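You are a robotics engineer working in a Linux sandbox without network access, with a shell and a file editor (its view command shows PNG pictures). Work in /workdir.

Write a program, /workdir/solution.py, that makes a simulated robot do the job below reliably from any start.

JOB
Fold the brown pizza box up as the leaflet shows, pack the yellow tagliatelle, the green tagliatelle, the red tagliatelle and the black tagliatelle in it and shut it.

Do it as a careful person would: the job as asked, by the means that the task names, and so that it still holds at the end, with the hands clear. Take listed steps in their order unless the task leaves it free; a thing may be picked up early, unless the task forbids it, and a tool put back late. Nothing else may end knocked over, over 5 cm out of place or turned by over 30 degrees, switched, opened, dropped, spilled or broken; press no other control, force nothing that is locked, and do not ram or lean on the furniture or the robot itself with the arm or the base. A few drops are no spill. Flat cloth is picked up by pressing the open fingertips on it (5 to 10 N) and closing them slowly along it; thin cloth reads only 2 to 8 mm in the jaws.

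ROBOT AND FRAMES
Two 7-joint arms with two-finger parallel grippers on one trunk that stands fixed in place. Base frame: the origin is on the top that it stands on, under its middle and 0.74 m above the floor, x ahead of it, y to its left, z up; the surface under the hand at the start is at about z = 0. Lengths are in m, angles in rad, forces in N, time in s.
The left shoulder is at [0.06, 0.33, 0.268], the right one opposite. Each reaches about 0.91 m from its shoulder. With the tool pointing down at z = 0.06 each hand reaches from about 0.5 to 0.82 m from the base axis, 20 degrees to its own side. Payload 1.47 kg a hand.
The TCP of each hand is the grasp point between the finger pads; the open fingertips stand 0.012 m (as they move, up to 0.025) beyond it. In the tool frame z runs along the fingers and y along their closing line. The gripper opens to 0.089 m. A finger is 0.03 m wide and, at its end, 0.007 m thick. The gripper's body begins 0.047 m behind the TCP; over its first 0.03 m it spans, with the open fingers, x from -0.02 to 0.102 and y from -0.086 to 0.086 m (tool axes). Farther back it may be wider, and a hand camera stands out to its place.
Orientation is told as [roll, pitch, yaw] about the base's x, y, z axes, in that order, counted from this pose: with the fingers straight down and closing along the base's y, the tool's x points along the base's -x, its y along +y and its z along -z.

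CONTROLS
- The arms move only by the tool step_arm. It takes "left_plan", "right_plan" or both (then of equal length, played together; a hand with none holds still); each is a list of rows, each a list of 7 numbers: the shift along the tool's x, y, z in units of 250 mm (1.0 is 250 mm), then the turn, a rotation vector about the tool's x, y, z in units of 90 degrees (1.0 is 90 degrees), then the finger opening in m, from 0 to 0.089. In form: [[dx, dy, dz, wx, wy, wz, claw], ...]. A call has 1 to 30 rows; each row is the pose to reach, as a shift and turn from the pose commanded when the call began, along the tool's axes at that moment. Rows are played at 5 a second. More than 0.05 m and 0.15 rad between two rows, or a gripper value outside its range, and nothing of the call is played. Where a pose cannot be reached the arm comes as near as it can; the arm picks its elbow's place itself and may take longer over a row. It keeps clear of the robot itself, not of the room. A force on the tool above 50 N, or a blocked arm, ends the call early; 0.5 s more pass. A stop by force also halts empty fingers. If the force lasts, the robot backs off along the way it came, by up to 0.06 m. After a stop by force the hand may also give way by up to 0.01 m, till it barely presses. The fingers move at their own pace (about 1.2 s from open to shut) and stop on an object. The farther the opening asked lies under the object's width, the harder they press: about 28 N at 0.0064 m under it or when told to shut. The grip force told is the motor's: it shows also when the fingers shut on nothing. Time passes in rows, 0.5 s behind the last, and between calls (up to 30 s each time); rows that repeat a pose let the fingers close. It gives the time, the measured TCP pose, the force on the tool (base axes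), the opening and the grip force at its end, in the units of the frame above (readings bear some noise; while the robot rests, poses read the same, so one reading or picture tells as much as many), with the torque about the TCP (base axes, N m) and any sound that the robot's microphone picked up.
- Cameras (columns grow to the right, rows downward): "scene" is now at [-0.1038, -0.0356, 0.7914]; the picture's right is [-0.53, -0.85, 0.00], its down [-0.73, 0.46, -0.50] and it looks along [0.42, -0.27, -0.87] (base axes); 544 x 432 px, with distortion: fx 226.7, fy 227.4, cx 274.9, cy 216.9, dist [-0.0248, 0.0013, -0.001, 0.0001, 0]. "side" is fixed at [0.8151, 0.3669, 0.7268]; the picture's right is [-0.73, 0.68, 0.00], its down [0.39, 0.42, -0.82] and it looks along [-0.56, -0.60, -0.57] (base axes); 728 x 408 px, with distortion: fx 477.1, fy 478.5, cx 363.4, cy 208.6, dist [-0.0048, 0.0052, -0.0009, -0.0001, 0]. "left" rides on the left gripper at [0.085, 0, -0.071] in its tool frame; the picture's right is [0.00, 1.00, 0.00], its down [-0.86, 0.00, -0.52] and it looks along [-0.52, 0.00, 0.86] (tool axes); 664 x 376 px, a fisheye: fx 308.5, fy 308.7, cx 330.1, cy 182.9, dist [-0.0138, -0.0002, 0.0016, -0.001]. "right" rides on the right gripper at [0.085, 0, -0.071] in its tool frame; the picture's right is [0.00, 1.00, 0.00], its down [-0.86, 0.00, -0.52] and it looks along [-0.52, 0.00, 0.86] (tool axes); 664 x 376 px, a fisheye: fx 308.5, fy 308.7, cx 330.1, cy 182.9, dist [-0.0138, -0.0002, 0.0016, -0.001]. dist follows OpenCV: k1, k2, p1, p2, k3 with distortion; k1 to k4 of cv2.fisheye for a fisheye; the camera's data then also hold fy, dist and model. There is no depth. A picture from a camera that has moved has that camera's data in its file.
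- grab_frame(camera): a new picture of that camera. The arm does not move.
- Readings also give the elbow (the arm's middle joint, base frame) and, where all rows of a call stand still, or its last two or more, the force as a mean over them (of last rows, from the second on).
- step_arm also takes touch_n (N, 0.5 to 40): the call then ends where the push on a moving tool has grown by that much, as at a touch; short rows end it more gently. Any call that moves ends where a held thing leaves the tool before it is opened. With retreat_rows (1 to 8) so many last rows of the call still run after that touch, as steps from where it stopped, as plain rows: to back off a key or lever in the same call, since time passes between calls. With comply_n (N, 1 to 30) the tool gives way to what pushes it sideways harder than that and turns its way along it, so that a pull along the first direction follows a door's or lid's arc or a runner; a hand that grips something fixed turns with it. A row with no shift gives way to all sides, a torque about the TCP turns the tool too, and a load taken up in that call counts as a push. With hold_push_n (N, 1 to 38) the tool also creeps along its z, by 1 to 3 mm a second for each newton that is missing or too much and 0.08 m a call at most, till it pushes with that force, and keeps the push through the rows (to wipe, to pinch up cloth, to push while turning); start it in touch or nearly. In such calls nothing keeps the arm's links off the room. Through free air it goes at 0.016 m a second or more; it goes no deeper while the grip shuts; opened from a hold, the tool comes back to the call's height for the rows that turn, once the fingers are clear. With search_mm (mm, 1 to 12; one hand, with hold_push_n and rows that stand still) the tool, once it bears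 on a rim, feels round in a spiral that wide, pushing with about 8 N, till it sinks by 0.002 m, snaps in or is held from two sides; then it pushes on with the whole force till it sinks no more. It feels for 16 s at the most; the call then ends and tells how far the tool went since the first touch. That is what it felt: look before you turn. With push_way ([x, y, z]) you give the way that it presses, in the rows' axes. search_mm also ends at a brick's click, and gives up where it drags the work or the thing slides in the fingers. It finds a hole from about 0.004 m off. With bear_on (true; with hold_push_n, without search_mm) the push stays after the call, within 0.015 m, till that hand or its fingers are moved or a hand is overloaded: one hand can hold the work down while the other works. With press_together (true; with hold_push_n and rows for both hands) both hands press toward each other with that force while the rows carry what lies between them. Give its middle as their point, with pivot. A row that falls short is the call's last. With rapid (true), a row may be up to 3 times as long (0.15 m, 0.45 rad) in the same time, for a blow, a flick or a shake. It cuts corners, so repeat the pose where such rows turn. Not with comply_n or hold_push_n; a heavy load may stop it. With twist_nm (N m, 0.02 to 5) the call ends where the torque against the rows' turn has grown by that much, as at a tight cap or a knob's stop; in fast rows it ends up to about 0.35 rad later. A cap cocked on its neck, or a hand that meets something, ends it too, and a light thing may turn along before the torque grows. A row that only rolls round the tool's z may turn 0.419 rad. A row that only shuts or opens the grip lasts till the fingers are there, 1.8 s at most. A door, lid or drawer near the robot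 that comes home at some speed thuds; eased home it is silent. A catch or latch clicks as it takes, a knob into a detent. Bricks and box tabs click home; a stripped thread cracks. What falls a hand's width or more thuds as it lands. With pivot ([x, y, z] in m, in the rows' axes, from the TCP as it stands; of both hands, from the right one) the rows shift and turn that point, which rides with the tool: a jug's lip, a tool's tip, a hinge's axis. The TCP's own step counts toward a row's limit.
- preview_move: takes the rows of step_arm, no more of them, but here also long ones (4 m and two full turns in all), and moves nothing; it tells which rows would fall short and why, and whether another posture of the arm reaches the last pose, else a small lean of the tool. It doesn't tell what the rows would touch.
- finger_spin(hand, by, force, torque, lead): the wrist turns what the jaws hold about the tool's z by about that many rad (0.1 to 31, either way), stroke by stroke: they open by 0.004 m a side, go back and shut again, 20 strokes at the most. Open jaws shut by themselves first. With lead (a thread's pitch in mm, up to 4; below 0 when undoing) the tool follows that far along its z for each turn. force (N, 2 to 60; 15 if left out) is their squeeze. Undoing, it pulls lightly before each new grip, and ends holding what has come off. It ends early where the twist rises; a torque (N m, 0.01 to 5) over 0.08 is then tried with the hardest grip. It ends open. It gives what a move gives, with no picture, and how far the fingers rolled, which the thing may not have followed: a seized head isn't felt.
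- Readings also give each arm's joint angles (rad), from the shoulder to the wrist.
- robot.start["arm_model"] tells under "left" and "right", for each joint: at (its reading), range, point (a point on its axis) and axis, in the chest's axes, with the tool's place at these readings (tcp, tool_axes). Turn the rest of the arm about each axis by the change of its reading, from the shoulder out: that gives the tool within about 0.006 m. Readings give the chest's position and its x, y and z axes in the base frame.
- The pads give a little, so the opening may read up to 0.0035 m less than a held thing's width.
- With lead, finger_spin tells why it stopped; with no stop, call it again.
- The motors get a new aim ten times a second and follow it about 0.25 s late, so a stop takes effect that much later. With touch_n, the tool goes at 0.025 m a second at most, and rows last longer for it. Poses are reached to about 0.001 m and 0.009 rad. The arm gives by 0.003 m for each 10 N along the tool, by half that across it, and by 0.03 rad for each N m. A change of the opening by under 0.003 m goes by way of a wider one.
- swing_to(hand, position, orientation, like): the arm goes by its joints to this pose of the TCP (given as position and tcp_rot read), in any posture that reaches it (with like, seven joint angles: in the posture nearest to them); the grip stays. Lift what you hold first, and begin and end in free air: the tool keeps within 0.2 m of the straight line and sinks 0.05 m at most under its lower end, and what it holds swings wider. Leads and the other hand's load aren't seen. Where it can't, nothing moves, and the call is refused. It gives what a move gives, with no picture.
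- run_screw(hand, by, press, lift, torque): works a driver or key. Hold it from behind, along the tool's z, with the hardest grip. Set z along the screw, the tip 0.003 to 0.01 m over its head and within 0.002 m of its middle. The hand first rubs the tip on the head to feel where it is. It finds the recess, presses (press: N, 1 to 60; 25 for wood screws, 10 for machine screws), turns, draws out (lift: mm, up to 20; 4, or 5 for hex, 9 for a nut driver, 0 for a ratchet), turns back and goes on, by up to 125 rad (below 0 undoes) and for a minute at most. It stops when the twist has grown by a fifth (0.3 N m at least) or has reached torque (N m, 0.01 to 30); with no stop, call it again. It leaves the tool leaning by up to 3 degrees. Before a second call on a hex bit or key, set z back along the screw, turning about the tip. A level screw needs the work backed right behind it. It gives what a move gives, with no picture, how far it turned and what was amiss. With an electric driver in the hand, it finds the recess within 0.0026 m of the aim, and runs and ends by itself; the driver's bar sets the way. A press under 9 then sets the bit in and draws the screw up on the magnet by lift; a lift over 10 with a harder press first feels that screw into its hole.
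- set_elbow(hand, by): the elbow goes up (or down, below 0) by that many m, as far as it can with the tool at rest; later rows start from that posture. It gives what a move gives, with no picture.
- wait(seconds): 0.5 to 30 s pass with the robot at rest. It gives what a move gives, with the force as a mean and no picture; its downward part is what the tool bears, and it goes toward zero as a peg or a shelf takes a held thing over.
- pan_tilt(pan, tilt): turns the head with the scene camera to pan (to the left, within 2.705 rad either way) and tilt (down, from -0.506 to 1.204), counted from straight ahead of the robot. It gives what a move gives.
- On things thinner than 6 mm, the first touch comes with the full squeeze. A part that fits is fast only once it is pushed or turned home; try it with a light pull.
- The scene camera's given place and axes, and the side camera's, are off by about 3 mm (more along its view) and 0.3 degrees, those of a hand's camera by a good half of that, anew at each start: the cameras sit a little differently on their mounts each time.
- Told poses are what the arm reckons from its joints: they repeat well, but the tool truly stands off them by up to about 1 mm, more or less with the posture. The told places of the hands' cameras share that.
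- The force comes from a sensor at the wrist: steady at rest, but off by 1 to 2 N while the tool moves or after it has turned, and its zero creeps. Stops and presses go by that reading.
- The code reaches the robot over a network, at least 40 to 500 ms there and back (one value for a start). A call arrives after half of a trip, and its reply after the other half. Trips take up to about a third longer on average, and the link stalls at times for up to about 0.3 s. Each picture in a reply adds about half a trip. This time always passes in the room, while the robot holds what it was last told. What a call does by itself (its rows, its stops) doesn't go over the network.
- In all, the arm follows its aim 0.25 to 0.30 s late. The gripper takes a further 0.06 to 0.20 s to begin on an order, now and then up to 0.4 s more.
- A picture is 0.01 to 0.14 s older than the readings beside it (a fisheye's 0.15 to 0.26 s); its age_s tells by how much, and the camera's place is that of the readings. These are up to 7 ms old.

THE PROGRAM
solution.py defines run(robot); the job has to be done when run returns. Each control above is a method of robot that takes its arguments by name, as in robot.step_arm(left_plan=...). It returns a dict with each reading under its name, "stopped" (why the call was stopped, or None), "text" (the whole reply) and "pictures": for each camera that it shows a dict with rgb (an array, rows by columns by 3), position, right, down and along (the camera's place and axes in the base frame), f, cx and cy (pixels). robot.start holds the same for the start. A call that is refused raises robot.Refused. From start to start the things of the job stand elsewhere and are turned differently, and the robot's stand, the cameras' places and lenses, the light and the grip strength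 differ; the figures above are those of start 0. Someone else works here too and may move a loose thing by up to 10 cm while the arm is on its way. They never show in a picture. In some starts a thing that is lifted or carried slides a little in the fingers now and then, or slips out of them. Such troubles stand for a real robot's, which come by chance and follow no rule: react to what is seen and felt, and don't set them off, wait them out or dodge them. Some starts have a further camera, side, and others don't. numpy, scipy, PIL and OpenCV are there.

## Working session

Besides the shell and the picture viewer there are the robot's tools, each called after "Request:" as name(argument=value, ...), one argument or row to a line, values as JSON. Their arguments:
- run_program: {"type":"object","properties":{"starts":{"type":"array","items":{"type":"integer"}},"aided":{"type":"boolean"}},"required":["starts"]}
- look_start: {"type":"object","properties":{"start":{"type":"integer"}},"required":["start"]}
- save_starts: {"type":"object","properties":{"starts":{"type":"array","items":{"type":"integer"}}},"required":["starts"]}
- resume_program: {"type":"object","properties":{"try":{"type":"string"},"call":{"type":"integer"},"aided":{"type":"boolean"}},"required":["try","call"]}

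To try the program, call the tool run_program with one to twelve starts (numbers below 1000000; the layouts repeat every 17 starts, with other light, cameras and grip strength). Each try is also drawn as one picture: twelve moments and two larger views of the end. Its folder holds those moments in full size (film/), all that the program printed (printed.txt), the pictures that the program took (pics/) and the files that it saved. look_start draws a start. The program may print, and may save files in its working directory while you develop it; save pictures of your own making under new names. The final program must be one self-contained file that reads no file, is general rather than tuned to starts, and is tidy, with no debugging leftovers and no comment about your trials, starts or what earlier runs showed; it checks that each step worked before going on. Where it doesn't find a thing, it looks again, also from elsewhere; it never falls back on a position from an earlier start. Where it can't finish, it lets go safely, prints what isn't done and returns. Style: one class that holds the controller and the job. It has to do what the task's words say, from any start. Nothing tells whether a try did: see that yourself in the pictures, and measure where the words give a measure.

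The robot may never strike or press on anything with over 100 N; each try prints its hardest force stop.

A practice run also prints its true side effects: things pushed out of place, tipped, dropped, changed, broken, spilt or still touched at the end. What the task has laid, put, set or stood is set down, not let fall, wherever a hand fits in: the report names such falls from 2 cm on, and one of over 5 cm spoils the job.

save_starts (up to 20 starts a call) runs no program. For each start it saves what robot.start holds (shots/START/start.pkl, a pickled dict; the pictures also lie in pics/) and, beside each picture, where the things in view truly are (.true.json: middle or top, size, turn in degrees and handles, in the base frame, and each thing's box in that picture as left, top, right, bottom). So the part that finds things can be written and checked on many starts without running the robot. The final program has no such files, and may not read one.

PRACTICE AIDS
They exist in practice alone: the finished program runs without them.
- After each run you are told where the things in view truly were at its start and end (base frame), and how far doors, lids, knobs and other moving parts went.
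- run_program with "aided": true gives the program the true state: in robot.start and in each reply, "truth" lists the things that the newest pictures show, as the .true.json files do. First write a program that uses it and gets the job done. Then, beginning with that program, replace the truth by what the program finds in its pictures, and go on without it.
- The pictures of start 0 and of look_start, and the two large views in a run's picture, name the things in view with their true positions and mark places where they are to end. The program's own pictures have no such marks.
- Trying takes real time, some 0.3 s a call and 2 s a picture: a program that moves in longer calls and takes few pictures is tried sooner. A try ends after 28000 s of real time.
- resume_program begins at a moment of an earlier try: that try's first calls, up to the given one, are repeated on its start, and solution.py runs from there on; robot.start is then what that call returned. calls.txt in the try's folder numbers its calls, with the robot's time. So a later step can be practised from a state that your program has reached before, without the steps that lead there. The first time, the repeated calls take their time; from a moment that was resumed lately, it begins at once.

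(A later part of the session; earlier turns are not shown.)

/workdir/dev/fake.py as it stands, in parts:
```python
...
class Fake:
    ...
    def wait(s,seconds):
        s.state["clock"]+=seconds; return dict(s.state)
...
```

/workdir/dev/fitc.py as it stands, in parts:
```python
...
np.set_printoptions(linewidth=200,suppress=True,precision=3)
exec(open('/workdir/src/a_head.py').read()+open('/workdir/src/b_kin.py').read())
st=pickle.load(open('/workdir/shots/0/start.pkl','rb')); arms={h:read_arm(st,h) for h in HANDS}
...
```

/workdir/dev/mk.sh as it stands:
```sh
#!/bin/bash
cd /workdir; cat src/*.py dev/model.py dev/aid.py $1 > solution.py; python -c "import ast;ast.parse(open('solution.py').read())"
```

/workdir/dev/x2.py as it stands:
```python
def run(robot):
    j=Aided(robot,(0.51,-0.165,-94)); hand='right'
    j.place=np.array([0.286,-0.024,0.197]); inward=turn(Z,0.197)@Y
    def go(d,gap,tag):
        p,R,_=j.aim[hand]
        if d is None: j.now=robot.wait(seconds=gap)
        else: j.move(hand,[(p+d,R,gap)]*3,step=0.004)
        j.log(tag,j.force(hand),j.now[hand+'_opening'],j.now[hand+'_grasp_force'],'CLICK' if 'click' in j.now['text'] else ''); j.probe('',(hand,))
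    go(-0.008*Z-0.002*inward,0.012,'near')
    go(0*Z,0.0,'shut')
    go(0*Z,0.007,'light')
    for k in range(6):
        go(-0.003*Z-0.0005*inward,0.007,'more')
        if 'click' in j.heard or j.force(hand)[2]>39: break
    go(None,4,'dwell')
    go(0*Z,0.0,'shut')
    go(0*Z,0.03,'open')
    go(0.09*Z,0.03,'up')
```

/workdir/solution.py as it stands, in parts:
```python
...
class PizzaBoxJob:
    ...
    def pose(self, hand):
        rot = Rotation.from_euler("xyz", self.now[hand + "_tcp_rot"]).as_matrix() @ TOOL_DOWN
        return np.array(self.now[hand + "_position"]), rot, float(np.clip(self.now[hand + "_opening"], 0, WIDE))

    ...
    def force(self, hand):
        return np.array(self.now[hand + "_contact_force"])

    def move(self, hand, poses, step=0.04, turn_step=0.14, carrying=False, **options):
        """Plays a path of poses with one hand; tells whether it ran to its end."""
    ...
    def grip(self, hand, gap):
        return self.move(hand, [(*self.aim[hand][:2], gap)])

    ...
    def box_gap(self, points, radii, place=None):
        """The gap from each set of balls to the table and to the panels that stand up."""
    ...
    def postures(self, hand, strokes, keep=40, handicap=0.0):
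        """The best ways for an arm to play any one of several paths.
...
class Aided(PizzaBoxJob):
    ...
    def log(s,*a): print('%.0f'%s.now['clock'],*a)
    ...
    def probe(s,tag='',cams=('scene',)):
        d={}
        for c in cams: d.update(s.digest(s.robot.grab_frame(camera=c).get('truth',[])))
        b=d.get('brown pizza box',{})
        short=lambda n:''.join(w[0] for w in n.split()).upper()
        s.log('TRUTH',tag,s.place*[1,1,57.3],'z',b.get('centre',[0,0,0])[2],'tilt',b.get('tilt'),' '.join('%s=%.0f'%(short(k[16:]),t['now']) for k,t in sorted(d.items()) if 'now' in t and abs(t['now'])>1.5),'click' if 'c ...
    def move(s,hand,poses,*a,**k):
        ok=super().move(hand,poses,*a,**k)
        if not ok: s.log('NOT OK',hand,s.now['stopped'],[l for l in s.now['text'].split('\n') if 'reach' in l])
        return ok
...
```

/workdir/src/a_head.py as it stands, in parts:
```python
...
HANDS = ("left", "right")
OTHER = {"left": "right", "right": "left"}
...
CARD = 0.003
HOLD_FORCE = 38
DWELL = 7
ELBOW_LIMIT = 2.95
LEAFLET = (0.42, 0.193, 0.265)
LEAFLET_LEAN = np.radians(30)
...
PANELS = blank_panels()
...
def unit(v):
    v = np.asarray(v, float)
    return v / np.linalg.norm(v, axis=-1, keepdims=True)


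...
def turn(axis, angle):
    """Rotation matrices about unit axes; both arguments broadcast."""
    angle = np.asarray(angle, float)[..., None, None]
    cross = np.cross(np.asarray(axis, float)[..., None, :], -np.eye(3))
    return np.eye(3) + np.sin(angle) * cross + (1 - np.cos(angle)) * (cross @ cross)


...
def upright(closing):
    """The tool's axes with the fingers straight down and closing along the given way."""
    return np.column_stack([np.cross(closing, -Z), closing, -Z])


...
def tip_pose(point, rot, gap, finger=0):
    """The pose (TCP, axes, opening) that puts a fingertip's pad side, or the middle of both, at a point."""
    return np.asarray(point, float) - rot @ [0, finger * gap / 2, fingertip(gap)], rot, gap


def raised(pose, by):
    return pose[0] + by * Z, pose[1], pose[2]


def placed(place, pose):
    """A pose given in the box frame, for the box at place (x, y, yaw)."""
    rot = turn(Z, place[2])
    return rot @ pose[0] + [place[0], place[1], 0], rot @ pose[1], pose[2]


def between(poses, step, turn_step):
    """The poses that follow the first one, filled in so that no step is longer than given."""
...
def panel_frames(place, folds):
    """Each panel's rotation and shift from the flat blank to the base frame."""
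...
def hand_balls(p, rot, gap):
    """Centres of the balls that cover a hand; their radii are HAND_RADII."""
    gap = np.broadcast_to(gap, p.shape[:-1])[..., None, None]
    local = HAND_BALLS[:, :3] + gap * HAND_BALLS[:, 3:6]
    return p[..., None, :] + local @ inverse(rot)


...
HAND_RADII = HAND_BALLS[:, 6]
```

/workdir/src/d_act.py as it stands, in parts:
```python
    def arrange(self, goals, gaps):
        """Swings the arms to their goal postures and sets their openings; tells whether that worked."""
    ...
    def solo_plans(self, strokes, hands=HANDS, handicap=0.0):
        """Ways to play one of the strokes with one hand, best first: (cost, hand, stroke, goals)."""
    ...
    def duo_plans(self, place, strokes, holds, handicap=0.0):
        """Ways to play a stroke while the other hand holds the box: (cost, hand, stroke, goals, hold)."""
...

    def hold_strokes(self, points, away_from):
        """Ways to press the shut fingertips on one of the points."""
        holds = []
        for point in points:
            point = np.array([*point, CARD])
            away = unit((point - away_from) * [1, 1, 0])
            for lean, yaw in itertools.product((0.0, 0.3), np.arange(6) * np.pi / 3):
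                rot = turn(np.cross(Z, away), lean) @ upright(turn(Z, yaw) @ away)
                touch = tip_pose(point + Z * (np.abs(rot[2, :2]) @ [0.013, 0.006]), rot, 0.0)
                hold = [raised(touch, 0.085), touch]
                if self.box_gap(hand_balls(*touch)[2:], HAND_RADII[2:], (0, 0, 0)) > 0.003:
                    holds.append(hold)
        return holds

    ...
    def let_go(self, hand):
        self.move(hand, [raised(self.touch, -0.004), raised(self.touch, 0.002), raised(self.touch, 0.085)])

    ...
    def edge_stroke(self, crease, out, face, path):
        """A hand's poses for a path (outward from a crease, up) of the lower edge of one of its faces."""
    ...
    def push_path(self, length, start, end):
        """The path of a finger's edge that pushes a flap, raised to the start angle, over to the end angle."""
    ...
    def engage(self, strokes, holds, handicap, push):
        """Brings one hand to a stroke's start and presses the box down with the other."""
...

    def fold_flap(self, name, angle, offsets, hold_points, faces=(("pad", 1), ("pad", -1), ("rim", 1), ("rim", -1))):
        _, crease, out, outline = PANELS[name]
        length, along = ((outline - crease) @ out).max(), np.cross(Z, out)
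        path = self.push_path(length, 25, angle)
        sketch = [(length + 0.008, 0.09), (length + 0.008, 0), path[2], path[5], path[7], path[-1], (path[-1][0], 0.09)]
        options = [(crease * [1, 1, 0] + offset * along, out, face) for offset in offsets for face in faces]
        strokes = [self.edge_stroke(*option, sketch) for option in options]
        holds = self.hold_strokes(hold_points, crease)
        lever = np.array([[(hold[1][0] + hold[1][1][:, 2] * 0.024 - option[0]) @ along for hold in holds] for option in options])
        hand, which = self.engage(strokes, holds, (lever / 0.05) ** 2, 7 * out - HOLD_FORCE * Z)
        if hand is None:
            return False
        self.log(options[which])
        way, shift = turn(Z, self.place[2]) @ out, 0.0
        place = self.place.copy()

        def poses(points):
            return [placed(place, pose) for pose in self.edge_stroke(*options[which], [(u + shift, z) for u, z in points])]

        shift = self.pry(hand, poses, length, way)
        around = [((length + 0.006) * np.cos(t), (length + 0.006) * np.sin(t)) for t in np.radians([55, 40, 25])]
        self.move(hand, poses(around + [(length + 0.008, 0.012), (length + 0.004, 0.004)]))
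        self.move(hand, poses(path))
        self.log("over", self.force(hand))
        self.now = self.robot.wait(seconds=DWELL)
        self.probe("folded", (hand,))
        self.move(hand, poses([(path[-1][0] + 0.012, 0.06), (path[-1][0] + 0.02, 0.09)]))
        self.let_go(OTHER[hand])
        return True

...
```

```bash
cd /workdir && cp src/d_act.py dev/d_act_v2.py && python - <<'E'
s=open('src/d_act.py').read()
# options split out of fold_flap
old=s[s.index("    def fold_flap("):s.index("        if hand is None:\n            return False\n        self.log(options[which])")]
new='''    def flap_options(self, name):
        """The strokes that may fold a flap, the holds that go with them and what each stroke stands for."""
        parent, crease, out, outline = PANELS[name]
        length, along = ((outline - crease) @ out).max(), np.cross(Z, out)
        path = self.push_path(length, 25, OVERFOLD[name.split()[-1]])
        sketch = [(length + 0.008, 0.09), (length + 0.008, 0), path[2], path[5], path[7], path[-1], (path[-1][0], 0.09)]
        offsets = (-0.03, 0, 0.03) if "wing" in name else (-0.05, -0.025, 0, 0.025, 0.05)
        options = [(crease * [1, 1, 0] + offset * along, out, face) for offset in offsets
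                   for face in itertools.product(("pad", "rim"), (1, -1))]
        strokes = [self.edge_stroke(*option, sketch) for option in options]
        facing = name.replace("left", "r").replace("right", "left").replace("r ", "right ")
        depths = (0.16,) if name == "lid flap" else (0.14, 0.2) if abs(self.folds.get(facing, 0)) < 10 else (0.11, 0.14)
        holds = self.hold_strokes([(crease - depth * out + offset * along)[:2] for depth in depths
                                   for offset in (-0.06, -0.03, 0, 0.03, 0.06)], crease)
        lever = np.array([[(hold[1][0] + hold[1][1][:, 2] * 0.024 - option[0]) @ along for hold in holds] for option in options])
        return strokes, holds, (lever / 0.05) ** 2, options

    def fold_flap(self, name):
        _, crease, out, outline = PANELS[name]
        length = ((outline - crease) @ out).max()
        path = self.push_path(length, 25, OVERFOLD[name.split()[-1]])
        strokes, holds, handicap, options = self.flap_options(name)
        hand, which = self.engage(strokes, holds, handicap, 7 * out - HOLD_FORCE * Z)
'''
s=s.replace(old,new)
s+='''
    def drag(self, path):
        """Presses the open fingertips on the box's floor or lid and slides it through the given places."""
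        path = np.vstack([self.place, path])
        path[:, 2] = np.unwrap(path[:, 2])
        points = [(0, 0), (0, 0.04)] + [(0, 0.24)] * (abs(self.folds.get("back wall", 0)) < 10)
        strokes = []
        for point, yaw in itertools.product(points, np.arange(8) * np.pi / 4):
            touch = tip_pose([*point, CARD], upright(turn(Z, yaw) @ X), 0.06)
            glide = between([placed(place, touch) for place in path], 0.02, 0.1)
            glide = [placed(path[0], touch)] + glide
            strokes.append((raised(glide[0], 0.085), glide, raised(glide[-1], 0.085)))
        sketches = [[first, *(glide[k] for k in np.linspace(0, len(glide) - 1, 5).round().astype(int)), last]
                    for first, glide, last in strokes]
        for cost, hand, which, goals in self.solo_plans(sketches)[:4]:
            self.log("drag", round(cost, 2), hand, which)
            if self.arrange(goals, {hand: 0.06}):
                first, glide, last = strokes[which]
                self.move(hand, [raised(glide[0], 0.006)])
                self.move(hand, [raised(glide[0], -0.002)], step=0.005)
                self.log("drag touch", self.force(hand))
                self.move(hand, glide, hold_push_n=10)
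                self.log("drag end", self.force(hand), (self.pose(hand)[0] - self.aim[hand][0]) * 1000)
                self.move(hand, [last])
                self.place = path[-1].copy()
                return True
        return False

    def lid_turned(self, pose, angle, share):
        """A pose that pinches a part of the lid, once lid and back wall have risen by the angle."""
        p, rot, gap = pose
        crease, pinch = PANELS["back wall"][1], p + rot[:, 2] * 0.012
        rot = turn(X, angle * share) @ rot
        return crease + turn(X, angle) @ (pinch - crease) - rot[:, 2] * 0.012, rot, gap

    def lift_options(self):
        frames, strokes = panel_frames((0, 0, 0), self.folds), []
        for name, offset, share in [("lid flap", 0.0, 1.0)] + [(side + " lid wing", offset, share) for side in HANDS
                                                               for offset in (-0.02, 0.02) for share in (0.5, 0.75)]:
            (rot, shift), (_, crease, out, _) = frames[name], PANELS[name]
            up, inward = rot @ out, rot @ Z
            for sign in (1, -1):
                tool = np.column_stack([np.cross(sign * inward, -up), sign * inward, -up])
                shut = tip_pose(rot @ (crease + 0.018 * out + offset * Y) + shift, tool, 0.0)
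                arc = [self.lid_turned(shut, t, share) for t in np.radians(np.linspace(0, 89, 13))]
                p, tool, _ = arc[-1]
                strokes.append([(shut[0] + 0.07 * up, shut[1], 0.04), (*shut[:2], 0.04), *arc, (p - 0.05 * tool[:, 2], tool, 0.04)])
        return strokes, self.hold_strokes([(x, -0.05) for x in (-0.05, 0, 0.05)], 0.1 * Y), 0.0

    def raise_lid(self):
        strokes, holds, handicap = self.lift_options()
        hand, which = self.engage(strokes, holds, handicap, -15 * Z)
        if hand is None:
            return False
        stroke = [placed(self.place, pose) for pose in strokes[which]]
        self.move(hand, stroke[1:2])
        self.move(hand, stroke[2:3] * 4)
        self.log("pinch", self.now[hand + "_opening"])
        self.move(hand, stroke[3:-1], step=0.025)
        self.log("lifted", self.force(hand), self.force(OTHER[hand]))
        self.probe("lifted", ("scene",))
        self.now = self.robot.wait(seconds=DWELL)
        self.grip(hand, 0.04)
        self.move(hand, stroke[-1:])
        self.let_go(OTHER[hand])
        return True

    def shut_strokes(self):
        """Sweeps of a shut hand that take the leaning lid from behind and lay it on the box."""
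        crease, hinge = PANELS["back wall"][1], PANELS["back wall"][1] + 0.0532 * Z
        strokes = []
        for x, yaw in itertools.product((-0.04, 0, 0.04), np.arange(4) * np.pi / 2):
            tool = upright(turn(Z, yaw) @ X)
            half = np.abs(tool[1, :2]) @ [0.015, 0.007]
            stroke = []
            for t in np.radians([30, 30, 42, 54, 66, 78, 88]):
                corner = crease + turn(X, t) @ [x, 0.2365, -CARD / 2]
                stroke.append(tip_pose(corner + [0, half + 0.012 * (not stroke), -0.022], tool, 0.0))
            for t in np.radians(np.linspace(100, 180, 9)):
                stroke.append(tip_pose(hinge + turn(X, t) @ [x, 0.16, -CARD / 2] + half * Y, tool, 0.0))
            strokes.append([raised(stroke[0], 0.08), *stroke, raised(stroke[-1], 0.08)])
        return strokes

    def shut_lid(self):
        strokes = [[placed(self.place, pose) for pose in stroke] for stroke in self.shut_strokes()]
        for cost, hand, which, goals in self.solo_plans(strokes)[:4]:
            self.log("shut", round(cost, 2), hand, which)
            if self.arrange(goals, {hand: 0.0}):
                stroke = strokes[which]
                for part in (stroke[1:8], stroke[8:13], stroke[13:15], stroke[15:16], stroke[16:17], [raised(stroke[-2], -0.003)]):
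                    self.move(hand, part, step=0.02)
                    self.log(self.force(hand))
                    self.probe("", (hand, "scene"))
                self.now = self.robot.wait(seconds=DWELL)
                self.move(hand, stroke[-1:])
                return True
        return False

    def pack(self, centre, spot):
        """Takes a nest and sets it down on a spot of the box's floor."""
        yaws = np.arange(12) * np.pi / 6
        strokes = []
        for yaw in yaws:
            grasp = tip_pose(centre - 0.009 * Z, upright(turn(Z, yaw) @ X), 0.055)
            strokes.append([(grasp[0] + 0.1 * Z, grasp[1], 0.078), (*grasp[:2], 0.078)])
        for cost, hand, which, goals in self.solo_plans(strokes)[:4]:
            self.log("pick", round(cost, 2), hand, which)
            if self.arrange(goals, {hand: 0.078}):
                break
        else:
            return False
        over, grasp = strokes[which]
        self.move(hand, [grasp], step=0.03)
        self.grip(hand, 0.049)
        self.log("grasp", self.now[hand + "_opening"], self.now[hand + "_grasp_force"], self.force(hand))
        self.move(hand, [(*over[:2], 0.049)], carrying=True)
        self.now = self.robot.wait(seconds=0.5)
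        self.log("lifted", self.now[hand + "_opening"], self.force(hand))
        strokes = []
        for yaw in yaws:
            down = placed(self.place, tip_pose([*spot, CARD + 0.005], upright(turn(Z, yaw) @ X), 0.055))
            strokes.append([(down[0] + 0.1 * Z, down[1], 0.049), (*down[:2], 0.049)])
        room = np.array([self.box_gap(hand_balls(*stroke[1][:2], 0.066)[2:], HAND_RADII[2:]) for stroke in strokes])
        self.log("room", room)
        for cost, hand, which, goals in self.solo_plans(strokes, (hand,), -60 * np.minimum(room, 0.005))[:4]:
            self.log("put", round(cost, 2), hand, which)
            if self.arrange(goals, {}):
                over, down = strokes[which]
                self.move(hand, [raised(down, 0.008)], step=0.03, carrying=True)
                self.move(hand, [down], step=0.005, carrying=True)
                self.log("down", self.force(hand))
                self.grip(hand, 0.064)
                self.move(hand, [(*over[:2], 0.064)])
                return True
        return False
'''
open('src/d_act.py','w').write(s)
s=open('src/a_head.py').read()
s=s.replace("DWELL = 7\n","DWELL = 7\nOVERFOLD = {\"side\": 154, \"wing\": 168, \"flap\": 175}\n")
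open('src/a_head.py','w').write(s)
E
cat > dev/t6.py <<'E'
import sys,time; sys.path.insert(0,'/workdir/dev')
import numpy as np
from fake import Fake
ns={}; exec(compile(open('/workdir/solution.py').read(),'/workdir/solution.py','exec'),ns); globals().update(ns)
j=Aided(Fake(2,ns))
j.folds={k:90 for k in PANELS if 'side' in k or 'ear' in k or k in('front wall','wall top','inner wall')}
steps=[]
for n in('right lid wing','left lid wing','lid flap'):
    steps.append(j.flap_options(n)[:3]); j.folds[n]=100
steps.append(j.lift_options())
for x,y,yaw in [(0.26,-0.24,0),(0.28,-0.2,0),(0.28,-0.15,0),(0.3,-0.2,10),(0.27,-0.17,-15),(0.24,-0.1,-25)]:
    t=time.time(); out=[]
    for st in steps:
        p=j.duo_plans((x,y,np.radians(yaw)),*st); out.append('%.1f%s%d'%(p[0][0],p[0][1][0],p[0][2]) if p else '--')
    print(x,y,yaw,out,'%.1f'%(time.time()-t))
E
dev/mk.sh dev/x2.py; OMP_NUM_THREADS=1 python dev/t6.py
```

```text
0.26 -0.24 0 ['3.4l10', '6.5l1', '2.1l3', '--'] 3.5
0.28 -0.2 0 ['1.6l10', '3.5r3', '1.9l2', '--'] 3.2
0.28 -0.15 0 ['1.3l6', '2.1l11', '2.3l15', '--'] 3.3
0.3 -0.2 10 ['1.6l11', '6.5l1', '2.3l7', '--'] 2.8
0.27 -0.17 -15 ['--', '2.8r7', '1.3l7', '--'] 2.5
0.24 -0.1 -25 ['3.0l8', '3.3l11', '1.1l7', '--'] 3.1
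```

```bash
cd /workdir && cat > dev/t6.py <<'E'
import sys,time; sys.path.insert(0,'/workdir/dev')
import numpy as np
from fake import Fake
ns={}; exec(compile(open('/workdir/solution.py').read(),'/workdir/solution.py','exec'),ns); globals().update(ns)
j=Aided(Fake(2,ns))
j.folds={k:90 for k in PANELS if 'side' in k or 'ear' in k or k in('front wall','wall top','inner wall')}
for n in('right lid wing','left lid wing','lid flap'): j.folds[n]=100
st=j.lift_options(); sh=j.shut_strokes()
for x,y,yaw in [(0.28,-0.15,0),(0.28,-0.1,0),(0.28,-0.05,0),(0.28,0,0),(0.28,0.05,0),(0.3,0.1,0),(0.28,-0.05,-20),(0.28,-0.05,20),(0.2,-0.05,-40),(0.4,0.2,90),(0.4,0.2,135)]:
    pl=(x,y,np.radians(yaw)); out=[]
    for h in HANDS:
        w=j.postures(h,[[placed(pl,p) for p in s] for s in st[0]],24); out.append('%s %d %s'%(h,len(w),'%.1f/%d'%w[0][:2] if w else ''))
    p=j.duo_plans(pl,*st); out.append('%.1f%s%d'%(p[0][0],p[0][1][0],p[0][2]) if p else '--')
    p=j.solo_plans([[placed(pl,p) for p in s] for s in sh]); out.append('shut %.1f%s%d'%(p[0][0],p[0][1][0],p[0][2]) if p else '--')
    print(x,y,yaw,out)
E
OMP_NUM_THREADS=1 python dev/t6.py
```

```text
0.28 -0.15 0 ['left 13 0.8/10', 'right 24 1.1/13', '--', 'shut 0.6l10']
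0.28 -0.1 0 ['left 19 0.9/10', 'right 24 1.0/13', '--', 'shut 0.6l10']
0.28 -0.05 0 ['left 2 1.3/10', 'right 24 0.9/15', '--', 'shut 0.8l10']
0.28 0 0 ['left 0 ', 'right 24 0.9/15', '--', 'shut 0.9l10']
0.28 0.05 0 ['left 4 2.4/15', 'right 22 0.8/11', '--', 'shut 0.9l10']
0.3 0.1 0 ['left 10 2.1/11', 'right 6 0.8/2', '--', 'shut 1.5l10']
0.28 -0.05 -20 ['left 21 0.5/10', 'right 3 1.7/15', '--', 'shut 0.3l10']
0.28 -0.05 20 ['left 0 ', 'right 24 0.8/14', '--', 'shut 0.9r11']
0.2 -0.05 -40 ['left 12 0.6/10', 'right 2 2.6/2', '--', 'shut 0.3l6']
0.4 0.2 90 ['left 0 ', 'right 3 0.8/3', '--', 'shut 1.1r2']
0.4 0.2 135 ['left 24 0.6/2', 'right 0 ', '--', 'shut 0.5l4']
```

```bash
cd /workdir && python - <<'E'
s=open('src/d_act.py').read()
s=s.replace('''    def hold_strokes(self, points, away_from):''','''    def hold_strokes(self, points, away_from, height=CARD, leans=(0.0, 0.3)):''')
s=s.replace("point = np.array([*point, CARD])\n","point = np.array([*point, height])\n").replace("itertools.product((0.0, 0.3), np.arange(6)","itertools.product(leans, np.arange(6)")
s=s.replace('''        return strokes, self.hold_strokes([(x, -0.05) for x in (-0.05, 0, 0.05)], 0.1 * Y), 0.0''','''        return strokes, self.hold_strokes([(x, -0.0935) for x in (-0.06, 0, 0.06)], 0.05 * Y, WALL_HEIGHT, (0.0, 0.3, 0.6)), 0.0''')
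s=s.replace("for share in (0.5, 0.75)]","for share in (0.4, 0.6)]")
open('src/d_act.py','w').write(s)
s=open('src/a_head.py').read()
s=s.replace("DWELL = 7\n","DWELL = 7\nWALL_HEIGHT = 0.0565\n")
open('src/a_head.py','w').write(s)
E
dev/mk.sh dev/x2.py; OMP_NUM_THREADS=1 python dev/t6.py
```

```text
0.28 -0.15 0 ['left 15 0.7/10', 'right 24 1.1/15', '1.7l3', 'shut 0.6l10']
0.28 -0.1 0 ['left 19 0.9/10', 'right 24 0.9/15', '2.1l11', 'shut 0.6l10']
0.28 -0.05 0 ['left 2 1.3/10', 'right 24 0.7/15', '3.2l10', 'shut 0.8l10']
0.28 0 0 ['left 6 2.5/10', 'right 24 0.8/15', '5.7l11', 'shut 0.9l10']
0.28 0.05 0 ['left 8 2.0/10', 'right 24 0.8/11', '3.6l15', 'shut 0.9l10']
0.3 0.1 0 ['left 14 2.0/10', 'right 6 0.8/2', '3.1l11', 'shut 1.5l10']
0.28 -0.05 -20 ['left 24 0.5/10', 'right 16 1.1/15', '2.1r10', 'shut 0.3l10']
0.28 -0.05 20 ['left 0 ', 'right 24 0.7/7', '2.0r3', 'shut 0.9r11']
0.2 -0.05 -40 ['left 24 0.6/10', 'right 4 1.6/6', '2.6l10', 'shut 0.3l6']
0.4 0.2 90 ['left 4 1.9/2', 'right 13 0.7/7', '0.9r7', 'shut 1.1r2']
0.4 0.2 135 ['left 24 0.6/2', 'right 0 ', '--', 'shut 0.5l4']
```

```bash
cd /workdir && tail -4 runs/032_start2/calls.txt; cat > dev/x1.py <<'E'
def run(robot):
    j=Aided(robot,(0.51,-0.165,-94)); j.place=np.array([0.286,-0.024,0.197])
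    j.folds={k:88 for k in PANELS if 'side' in k or 'ear' in k or k in('front wall','wall top','inner wall')}
    p,R,g=j.aim['left']; j.move('left',[(p+0.004*Z,R,g),(p+0.012*Z,R,g),(p+0.1*Z,R,g)])
    j.drag([(0.28,-0.15,0)]); j.probe('dragged',('scene','left'))
    for n in('right lid wing','left lid wing','lid flap'):
        j.fold_flap(n); j.folds[n]=100; j.probe(n)
    j.raise_lid(); j.folds['back wall']=50; j.probe('raised',('scene','side'))
    for c,spot in (((0.391,-0.491,0.014),(0.039,0.037)),((0.557,-0.528,0.014),(-0.039,0.037)),((0.14,-0.466,0.026),(0.039,-0.037)),((0.147,-0.554,0.026),(-0.039,-0.037))):
        j.pack(np.array(c),spot)
    j.probe('packed',('scene','right'))
    j.shut_lid(); j.probe('shut',('scene','side','left'))
E
dev/mk.sh dev/x1.py; sed -i 's/        s.log(.TRUTH./        heard,s.heard=s.heard,""\n&/; s/if .click. in s.heard else/if "click" in heard else/' dev/aid.py; dev/mk.sh dev/x1.py;  OMP_NUM_THREADS=1 python dev/fake.py 2 | grep -v -e press -e TRUTH -e edge -e floor -e arc
```

```text
167 295.6 s step_arm
168 295.9 s grab_frame
169 301.7 s step_arm
170 301.9 s grab_frame
2 drag 0.35 left 2
7 drag touch [ 0  0 25]
9 drag end [ 0  0 25] [ 0.  0. -0.]
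10 plan 1.44 left 6 [-0.12   0.255  0.03 ]
24 (array([0.087, 0.255, 0.   ]), array([1., 0., 0.]), ('rim', 1))
36 over [ 0  0 25]
46 plan 2.02 left 11 [0.03  0.223 0.03 ]
57 (array([-0.087,  0.225,  0.   ]), array([-1., -0., -0.]), ('rim', -1))
69 over [ 0  0 25]
79 plan 2.28 left 7 [0.03  0.173 0.027]
94 (array([0.025, 0.333, 0.   ]), array([0., 1., 0.]), ('rim', -1))
106 over [ 0  0 25]
115 plan 1.55 left 11 [ 0.065 -0.106  0.085]
135 pinch 0.0
138 lifted [ 0  0 25] [ 0  0 25]
148 pick 0.28 right 4
154 grasp 0.049 0.1 [ 0  0 25]
155 lifted 0.049 [ 0  0 25]
155 room [-0.006 -0.     0.    -0.002  0.009 -0.    -0.006 -0.     0.    -0.002  0.009 -0.013]
155 put 0.59 right 10
164 down [ 0  0 25]
166 pick 0.19 right 8
173 grasp 0.049 0.1 [ 0  0 25]
174 lifted 0.049 [ 0  0 25]
174 room [-0.006 -0.013  0.009 -0.002  0.    -0.    -0.006 -0.     0.009 -0.002  0.    -0.   ]
174 put 0.85 right 8
180 down [ 0  0 25]
182 pick 2.26 right 9
194 grasp 0.049 0.1 [ 0  0 25]
195 lifted 0.049 [ 0  0 25]
195 room [-0.006 -0.     0.    -0.005  0.    -0.    -0.006 -0.     0.    -0.005  0.    -0.   ]
195 put 1.12 right 5
204 down [ 0  0 25]
206 pick 1.56 right 10
215 grasp 0.049 0.1 [ 0  0 25]
216 lifted 0.049 [ 0  0 25]
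216 room [-0.006 -0.     0.    -0.005  0.    -0.    -0.006 -0.     0.    -0.005  0.    -0.   ]
216 put 1.58 right 2
222 down [ 0  0 25]
224 shut 0.95 right 11
235 [ 0  0 25]
238 [ 0  0 25]
239 [ 0  0 25]
240 [ 0  0 25]
241 [ 0  0 25]
242 [ 0  0 25]
```

Request:
resume_program(
  try="032_start2",
  call=169,
  aided=true,
)

```text
start 2: the program ran to its end; ended at 570 s after 144 calls; force stops 0; side effects: nest red is still touched; picture: runs/033_start2/film.png
truly, at the start (base frame, m): brown pizza box middle [0.11, -0.165, 0.002], turned 2.0 degrees; yellow tagliatelle middle [0.391, -0.491, 0.014], turned 91.0 degrees; brown pizza box inside top [0.11, -0.163, 0.003], turned 2.0 degrees; green tagliatelle middle [0.557, -0.528, 0.014], turned 1.0 degrees; red tagliatelle middle [0.14, -0.466, 0.026], turned 175.0 degrees; black tagliatelle middle [0.147, -0.554, 0.026], turned -145.0 degrees; leaflet middle [0.51, -0.165, 0.133], turned -94.0 degrees; brown pizza box right back ear middle [0.224, -0.038, 0.002], turned to 0.0 degrees (shut 90.0, open 0.0); brown pizza box right side middle [0.228, -0.161, 0.002], turned to 0.0 degrees (shut 90.0, open 0.0); pasta board middle [0.093, -0.514, 0.006], turned -85.0 degrees; brown pizza box right lid wing middle [0.21, 0.083, 0.002], turned to 0.0 degrees (shut 90.0, open 0.0); brown pizza box right front ear middle [0.232, -0.283, 0.002], turned to -0.0 degrees (shut 90.0, open 0.0); brown pizza box back wall middle [0.106, -0.041, 0.002], turned to -0.0 degrees (shut 90.0, open 0.0); crumb tray middle [0.37, -0.62, 0.01], turned -3.0 degrees; brown pizza box lid middle [0.102, 0.077, 0.002], turned to 0.0 degrees (shut 90.0, open 0.0)
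truly, at the end (base frame, m): brown pizza box middle [0.296, -0.081, 0.002], turned 8.0 degrees; yellow tagliatelle middle [0.329, -0.038, 0.017], turned -81.0 degrees; brown pizza box inside top [0.296, -0.079, 0.003], turned 8.0 degrees; green tagliatelle middle [0.252, -0.05, 0.017], turned 68.0 degrees; red tagliatelle middle [0.139, -0.465, 0.126], turned 175.0 degrees; black tagliatelle middle [0.147, -0.554, 0.026], turned -145.0 degrees; pasta board middle [0.093, -0.514, 0.006], turned -85.0 degrees; brown pizza box lid flap middle [0.256, 0.201, 0.136], turned to 102.6 degrees (shut 90.0, open 0.0); crumb tray middle [0.37, -0.62, 0.01], turned -3.0 degrees; brown pizza box right lid wing middle [0.35, 0.143, 0.093], turned to 94.3 degrees (shut 90.0, open 0.0); brown pizza box wall top middle [0.309, -0.174, 0.055], turned to 80.2 degrees (shut 90.0, open 0.0); brown pizza box front wall middle [0.31, -0.177, 0.028], turned to 89.5 degrees (shut 90.0, open 0.0); brown pizza box inner wall middle [0.309, -0.17, 0.03], turned to 98.9 degrees (shut 90.0, open 0.0); brown pizza box lid middle [0.265, 0.139, 0.073], turned to 3.7 degrees (shut 90.0, open 0.0); brown pizza box left side middle [0.205, -0.094, 0.028], turned to 88.8 degrees (shut 90.0, open 0.0); brown pizza box left lid wing middle [0.182, 0.119, 0.093], turned to 96.4 degrees (shut 90.0, open 0.0)
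truly, parts that move: brown pizza box right back ear turns from 90 (shut) to 0 (open) degrees: 0 at the start, 0 to 89.2 on the way, 82.4 at the end; brown pizza box right side turns from 90 (shut) to 0 (open) degrees: 0 at the start, 0 to 88.8 on the way, 88.8 at the end; brown pizza box right lid wing turns from 90 (shut) to 0 (open) degrees: 0 at the start, 0 to 162.3 on the way, 94.3 at the end; brown pizza box right front ear turns from 90 (shut) to 0 (open) degrees: -0 at the start, -0 to 90.8 on the way, 89.6 at the end; brown pizza box back wall turns from 90 (shut) to 0 (open) degrees: -0 at the start, -0.2 to 84.6 on the way, 27.3 at the end; brown pizza box lid turns from 90 (shut) to 0 (open) degrees: 0 at the start, -1.7 to 3.7 on the way, 3.7 at the end; brown pizza box wall top turns from 90 (shut) to 0 (open) degrees: 48.8 at the start, 48.8 to 82.1 on the way, 80.2 at the end; brown pizza box inner wall turns from 90 (shut) to 0 (open) degrees: 123.6 at the start, 98.2 to 123.6 on the way, 98.9 at the end
97 -0.08   7.275] z 0.002 tilt 0 LBE=81 LLW=96 LS=89 LF=103 RBE=82 RLW=96 RS=89 WT=81  (152s)
432 plan 2.44 left 11 [ 0.065 -0.106  0.085]
452 press right [ 0.7 -1.1  0.5]
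453 press right [-0.2 -1.3  3.8]
454 press right [-0.4 -1.7 10.9]
455 press right [-1.7 -1.8 15.1]
460 pinch 0.0027
463 lifted [-0.9  4.1  4.1] [ 1.2 -2.8 12.4]
463 TRUTH lifted [ 0.297 -0.082  7.843] z 0.002 tilt 0 BW=84 IW=99 L=-2 LF=103 RBE=89 RFE=91 RLW=94 RS=89 WT=80  (185s)
474 NOT OK left None ["left hand out of reach, approached as far as the arm can: row 1 (row 1: the arm can't take that pose from this posture; short by 0.0 m and 0.052 rad)"]
477 TRUTH raised [ 0.296 -0.081  8.253] z 0.002 tilt 0 BW=27 FW=90 IW=99 LBE=82 RBE=82 RFE=90 RLW=94 RS=89 WT=80  (200s)
477 pick 0.34 right 4
486 grasp 0.0548 15.2 [ 0.6 -0.4  0.4]
488 lifted 0.0548 [ 0.4 -0.4 -0.2]
488 room [-0.006 -0.001  0.006  0.003  0.014 -0.001 -0.006 -0.001  0.006  0.003  0.014 -0.001]
488 put 0.58 right 10
499 down [ 0.9 -0.7  1. ]
502 pick 0.21 right 8
511 grasp 0.0544 12.3 [ 0.8 -1.2  0.5]
514 lifted 0.0544 [ 1.  -0.6  0. ]
514 room [-0.006 -0.001  0.014  0.003  0.006 -0.001 -0.006 -0.001  0.014  0.003  0.006 -0.001]
514 put 0.03 right 10
522 down [ 0.7 -0.9  0.4]
525 pick 2.26 right 8
540 grasp 0.0536 11.8 [ 0.6 -1.1  0.9]
542 lifted 0.0536 [ 0.8 -0.8  0. ]
542 room [-0.006 -0.001 -0.001 -0.007 -0.001 -0.001 -0.006 -0.001 -0.001 -0.007 -0.001 -0.001]
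542 put 0.55 right 11
542 refused it found no way there; nothing moved
542 put 0.56 right 7
542 refused it found no way there; nothing moved
542 put 0.57 right 5
542 refused it found no way there; nothing moved
542 put 0.64 right 10
542 refused it found no way there; nothing moved
542 pick 2.08 right 0
542 refused it found no way there; nothing moved
542 pick 2.08 right 4
542 refused it found no way there; nothing moved
542 pick 2.08 right 10
542 refused it found no way there; nothing moved
542 pick 2.08 right 9
542 refused it found no way there; nothing moved
542 TRUTH packed [ 0.296 -0.081  8.077] z 0.002 tilt 0 FW=90 IW=99 LLW=96 LS=89 L=4 LF=103 RFE=90 RLW=94 WT=80  (285s)
542 shut 0.65 right 8
563 refused it found no way there; nothing moved
563 shut 0.65 right 11
563 refused it found no way there; nothing moved
563 shut 0.66 right 4
563 refused it found no way there; nothing moved
563 shut 0.71 right 10
563 refused it found no way there; nothing moved
563 TRUTH shut [ 0.296 -0.081  8.077] z 0.002 tilt 0 FW=90 IW=99 LLW=96 LS=89 L=4 LF=103 RLW=94 WT=80  (300s)
```

```bash
cd /workdir; cut -c1-190 runs/033_start2/printed.txt | grep -v press | head -44; tail -32 runs/033_start2/calls.txt | tr '\n' ';'; ls runs/033_start2 runs/033_start2/pics | tr '\n' ' '
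```

```text
304 drag 0.67 right 22
312 drag touch [ 0.2 -1.5  4. ]
315 drag end [-2.5  1.9 12.8] [-0.6  6.3 -0.6]
318 TRUTH dragged [ 0.297 -0.08   7.548] z 0.002 tilt 0 LBE=81 LS=89 RBE=82 RS=89 WT=81  (20s)
318 plan 0.97 left 2 [-0.12   0.224  0.03 ]
332 (array([0.087, 0.225, 0.   ]), array([1., 0., 0.]), ('rim', 1))
335 floor -0.0 [-1.7  0.7  2.9]
336 edge -0.004 [9.1 2.7 0.1] [5.444 0.946 1.8  ]
337 edge -0.0067 [12.8  4.2  0. ] [7.843 1.104 2.7  ]
339 arc 0.0012 [ 7.7 -0.2  3.6] [-7.6 -4.  35.1]
344 over [1.8 0.6 4.2]
352 TRUTH folded [ 0.294 -0.081  6.872] z 0.002 tilt 0 LBE=81 LS=89 RBE=82 RFE=90 RLW=162 RS=89  (60s)
355 TRUTH right lid wing [ 0.294 -0.081  6.895] z 0.002 tilt 0 LBE=81 LS=89 RBE=82 RFE=90 RLW=96 RS=89  (65s)
355 plan 2.45 right 7 [0.03  0.287 0.03 ]
374 (array([-0.087,  0.255,  0.   ]), array([-1., -0., -0.]), ('rim', -1))
377 floor 0.0003 [ 0.2 -2.2  4.9]
378 edge -0.004 [-6.5 -2.3  3.9] [-4.78  -0.055  1.   ]
379 edge -0.0077 [-11.   -3.7   5. ] [-8.322 -0.595  1.1  ]
380 edge -0.0097 [-12.8  -3.3   5.1] [-10.22   -0.837   1.1  ]
382 arc 0.0006 [-20.2  -8.4   9.4] [ 4.4  1.2 38.5]
386 over [-1.4  0.   4.1]
394 TRUTH folded [ 0.296 -0.081  7.189] z 0.002 tilt 0 IW=98 LBE=81 LLW=163 LS=89 RBE=82 RLW=96 RS=89  (108s)
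398 TRUTH left lid wing [ 0.296 -0.081  7.275] z 0.002 tilt 0 LBE=81 LLW=97 LS=89 RBE=82 RLW=96 RS=89 WT=81  (113s)
398 plan 2.09 left 7 [0.031 0.166 0.03 ]
410 (array([0.025, 0.333, 0.   ]), array([0., 1., 0.]), ('rim', -1))
413 floor 0.0003 [-0.9 -0.6  5.4]
414 edge -0.004 [-4.4 15.3  7.6] [-0.814  6.019  1.   ]
416 arc 0.0021 [-0.6  5.6  2.8] [-1.7 -9.1 36.1]
421 over [-2.2  1.7  7.6]
428 TRUTH folded [ 0.298 -0.079  7.239] z 0.002 tilt 0 IW=98 LBE=81 LLW=96 LS=89 LF=172 RBE=82 RLW=96 RS=89  (148s)
432 TRUTH lid flap [ 0.297 -0.08   7.275] z 0.002 tilt 0 LBE=81 LLW=96 LS=89 LF=103 RBE=82 RLW=96 RS=89 WT=81  (152s)
432 plan 2.44 left 11 [ 0.065 -0.106  0.085]
460 pinch 0.0027
463 lifted [-0.9  4.1  4.1] [ 1.2 -2.8 12.4]
463 TRUTH lifted [ 0.297 -0.082  7.843] z 0.002 tilt 0 BW=84 IW=99 L=-2 LF=103 RBE=89 RFE=91 RLW=94 RS=89 WT=80  (185s)
474 NOT OK left None ["left hand out of reach, approached as far as the arm can: row 1 (row 1: the arm can't take that pose from this posture; short by 0.0 m and 0.052 rad)"]
477 TRUTH raised [ 0.296 -0.081  8.253] z 0.002 tilt 0 BW=27 FW=90 IW=99 LBE=82 RBE=82 RFE=90 RLW=94 RS=89 WT=80  (200s)
477 pick 0.34 right 4
486 grasp 0.0548 15.2 [ 0.6 -0.4  0.4]
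488 lifted 0.0548 [ 0.4 -0.4 -0.2]
488 room [-0.006 -0.001  0.006  0.003  0.014 -0.001 -0.006 -0.001  0.006  0.003  0.014 -0.001]
488 put 0.58 right 10
499 down [ 0.9 -0.7  1. ]
502 pick 0.21 right 8
270 496.3 s swing_to;271 498.0 s step_arm;272 499.1 s step_arm;273 500.5 s step_arm;274 501.9 s step_arm;275 504.2 s swing_to;276 506.0 s swing_to;277 507.3 s step_arm;278 508.9 s step_arm;279 511.1 s step_arm;280 512.5 s step_arm;281 513.7 s wait;282 516.0 s swing_to;283 518.5 s swing_to;284 520.1 s step_arm;285 522.0 s step_arm;286 523.2 s step_arm;287 524.6 s step_arm;288 527.9 s swing_to;289 530.4 s swing_to;290 533.9 s swing_to;291 535.2 s step_arm;292 536.9 s step_arm;293 539.5 s step_arm;294 540.8 s step_arm;295 542.1 s wait;296 561.2 s grab_frame;297 561.5 s grab_frame;298 563.2 s step_arm;299 568.7 s grab_frame;300 569.0 s grab_frame;301 569.4 s grab_frame;runs/033_start2: calls.txt film film.png pics printed.txt solution.py  runs/033_start2/pics: 216_scene.json 216_scene.png 217_left.json 217_left.png 236_left.json 236_left.png 240_scene.json 240_scene.png 260_right.json 260_right.png 263_scene.json 263_scene.png 280_left.json 280_left.png 283_scene.json 283_scene.png 298_scene.json 298_scene.png 303_scene.json 303_scene.png 304_side.json 304_side.png 349_scene.json 349_scene.png 350_right.json 350_right.png 356_scene.json 356_scene.png 357_side.json 357_side.png 358_left.json 358_left.png 
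```

View /workdir/runs/033_start2/film.png

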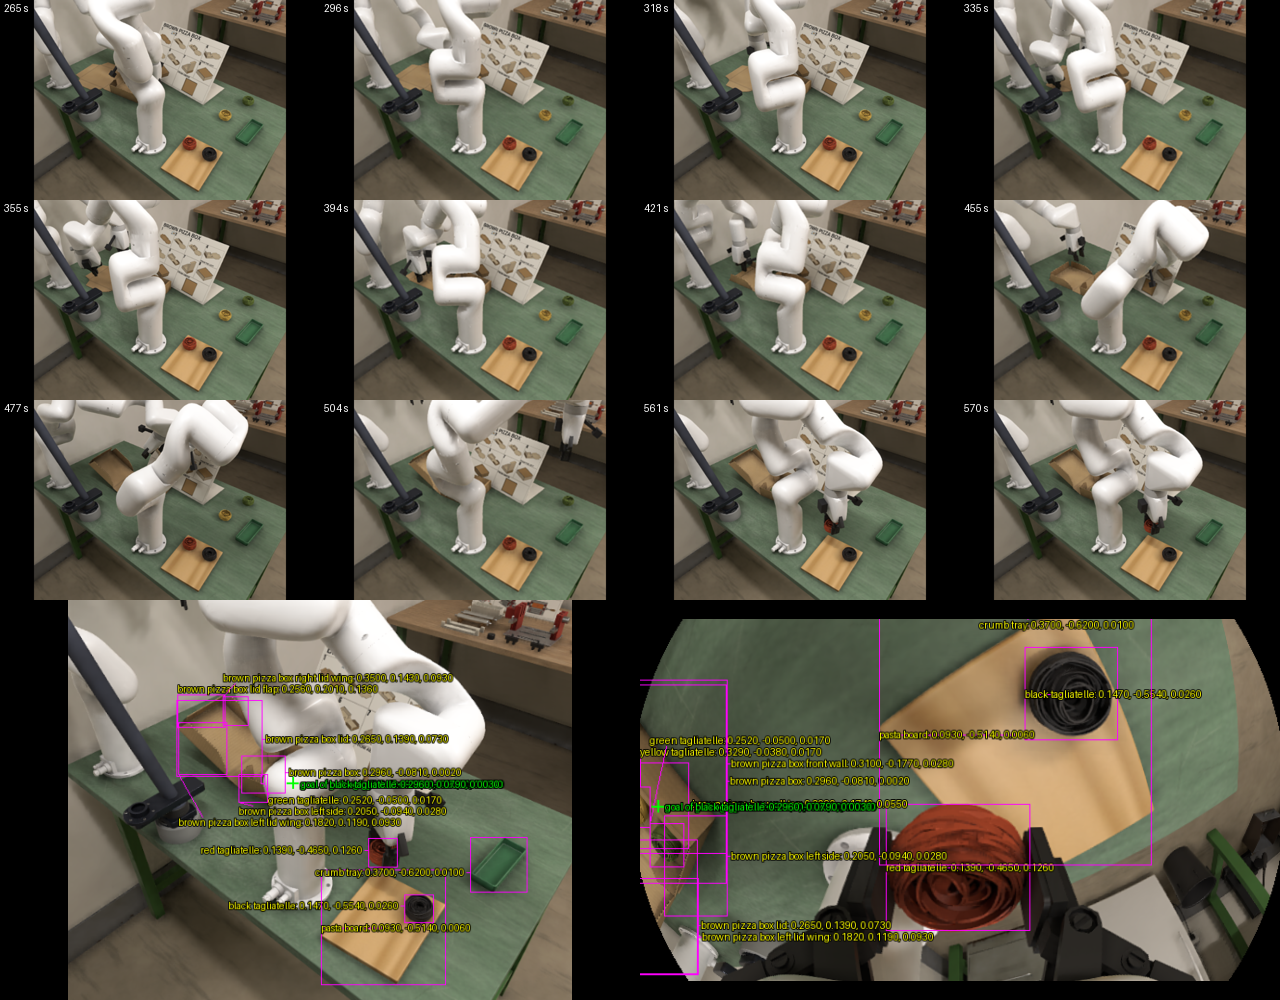

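```bash
cd /workdir && python - <<'E'
s=open('src/d_act.py').read()
old=s[s.index("    def pack(self"):]
new='''    def pick(self, centre):
        strokes = []
        shoulder = self.arms["right"]["point"][0]
        away = (centre - shoulder) * [1, 1, 0]
        out = unit(away) * max(0, 0.28 - np.linalg.norm(away))
        for yaw in np.arange(12) * np.pi / 6:
            grasp = tip_pose(centre - 0.009 * Z, upright(turn(Z, yaw) @ X), 0.055)
            strokes.append([(grasp[0] + 0.1 * Z + out, grasp[1], 0.078), (grasp[0] + 0.06 * Z, grasp[1], 0.078), (*grasp[:2], 0.078)])
        for cost, hand, which, goals in self.solo_plans(strokes)[:4]:
            self.log("pick", round(cost, 2), hand, which)
            if self.arrange(goals, {hand: 0.078}):
                break
        else:
            return False
        far, over, grasp = strokes[which]
        self.move(hand, [over, grasp], step=0.03)
        self.grip(hand, 0.049)
        self.log("grasp", self.now[hand + "_opening"], self.now[hand + "_grasp_force"], self.force(hand))
        self.move(hand, [(*over[:2], 0.049), (*far[:2], 0.049)], carrying=True)
        return hand

    def put(self, hand, spot):
        strokes = []
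        for yaw in np.arange(12) * np.pi / 6:
            down = placed(self.place, tip_pose([*spot, CARD + 0.005], upright(turn(Z, yaw) @ X), 0.055))
            strokes.append([(down[0] + 0.1 * Z, down[1], 0.049), (*down[:2], 0.049)])
        room = np.array([self.box_gap(hand_balls(*stroke[1][:2], 0.066)[2:], HAND_RADII[2:]) for stroke in strokes])
        for cost, hand, which, goals in self.solo_plans(strokes, (hand,), -60 * np.minimum(room, 0.005))[:4]:
            self.log("put", round(cost, 2), hand, which, room[which])
            if self.arrange(goals, {}):
                over, down = strokes[which]
                self.move(hand, [raised(down, 0.008)], step=0.03, carrying=True)
                self.move(hand, [down], step=0.005, carrying=True)
                self.log("down", self.force(hand))
                self.grip(hand, 0.064)
                self.move(hand, [(*over[:2], 0.064)])
                return True
        return False
'''
s=s.replace(old,new)
s=s.replace("for t in np.radians([30, 30, 42, 54, 66, 78, 88]):","for t in np.radians([20, 20, 32, 45, 60, 75, 88]):")
s=s.replace('''            tool = upright(turn(Z, yaw) @ X)
            half = np.abs(tool[1, :2]) @ [0.015, 0.007]
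            stroke = []
''','''            tool = upright(turn(Z, yaw) @ X)
            half = np.abs(tool[1, :2]) @ [0.015, 0.007]
            stroke = []
''').replace('''                stroke.append(tip_pose(corner + [0, half + 0.012 * (not stroke), -0.022], tool, 0.0))''','''                lean = turn(X, -0.6 * max(0, 0.9 - t))
                stroke.append(tip_pose(corner + lean @ [0, half + 0.012 * (not stroke), -0.022], lean @ tool, 0.0))''')
open('src/d_act.py','w').write(s)
E
cat > dev/x1.py <<'E'
def run(robot):
    j=Aided(robot,(0.51,-0.165,-94)); j.place=np.array([0.296,-0.081,0.141])
    j.folds={k:88 for k in PANELS if 'side' in k or 'ear' in k or k in('front wall','wall top','inner wall')}
    j.folds.update({'back wall':27,'lid':4,'lid flap':103,'left lid wing':96,'right lid wing':95})
    p,R,g=j.aim['right']; j.aim['right']=(p,R,0.049); j.move('right',[(p+[0.06,-0.105,0],R,0.049)])
    j.put('right',(0.039,-0.037))
    j.put(j.pick(np.array((0.147,-0.554,0.026))),(-0.039,-0.037))
    j.probe('packed',('right',))
    j.shut_lid(); j.probe('shut',('scene','side','left'))
E
dev/mk.sh dev/x1.py
```

```text
(no output)
```

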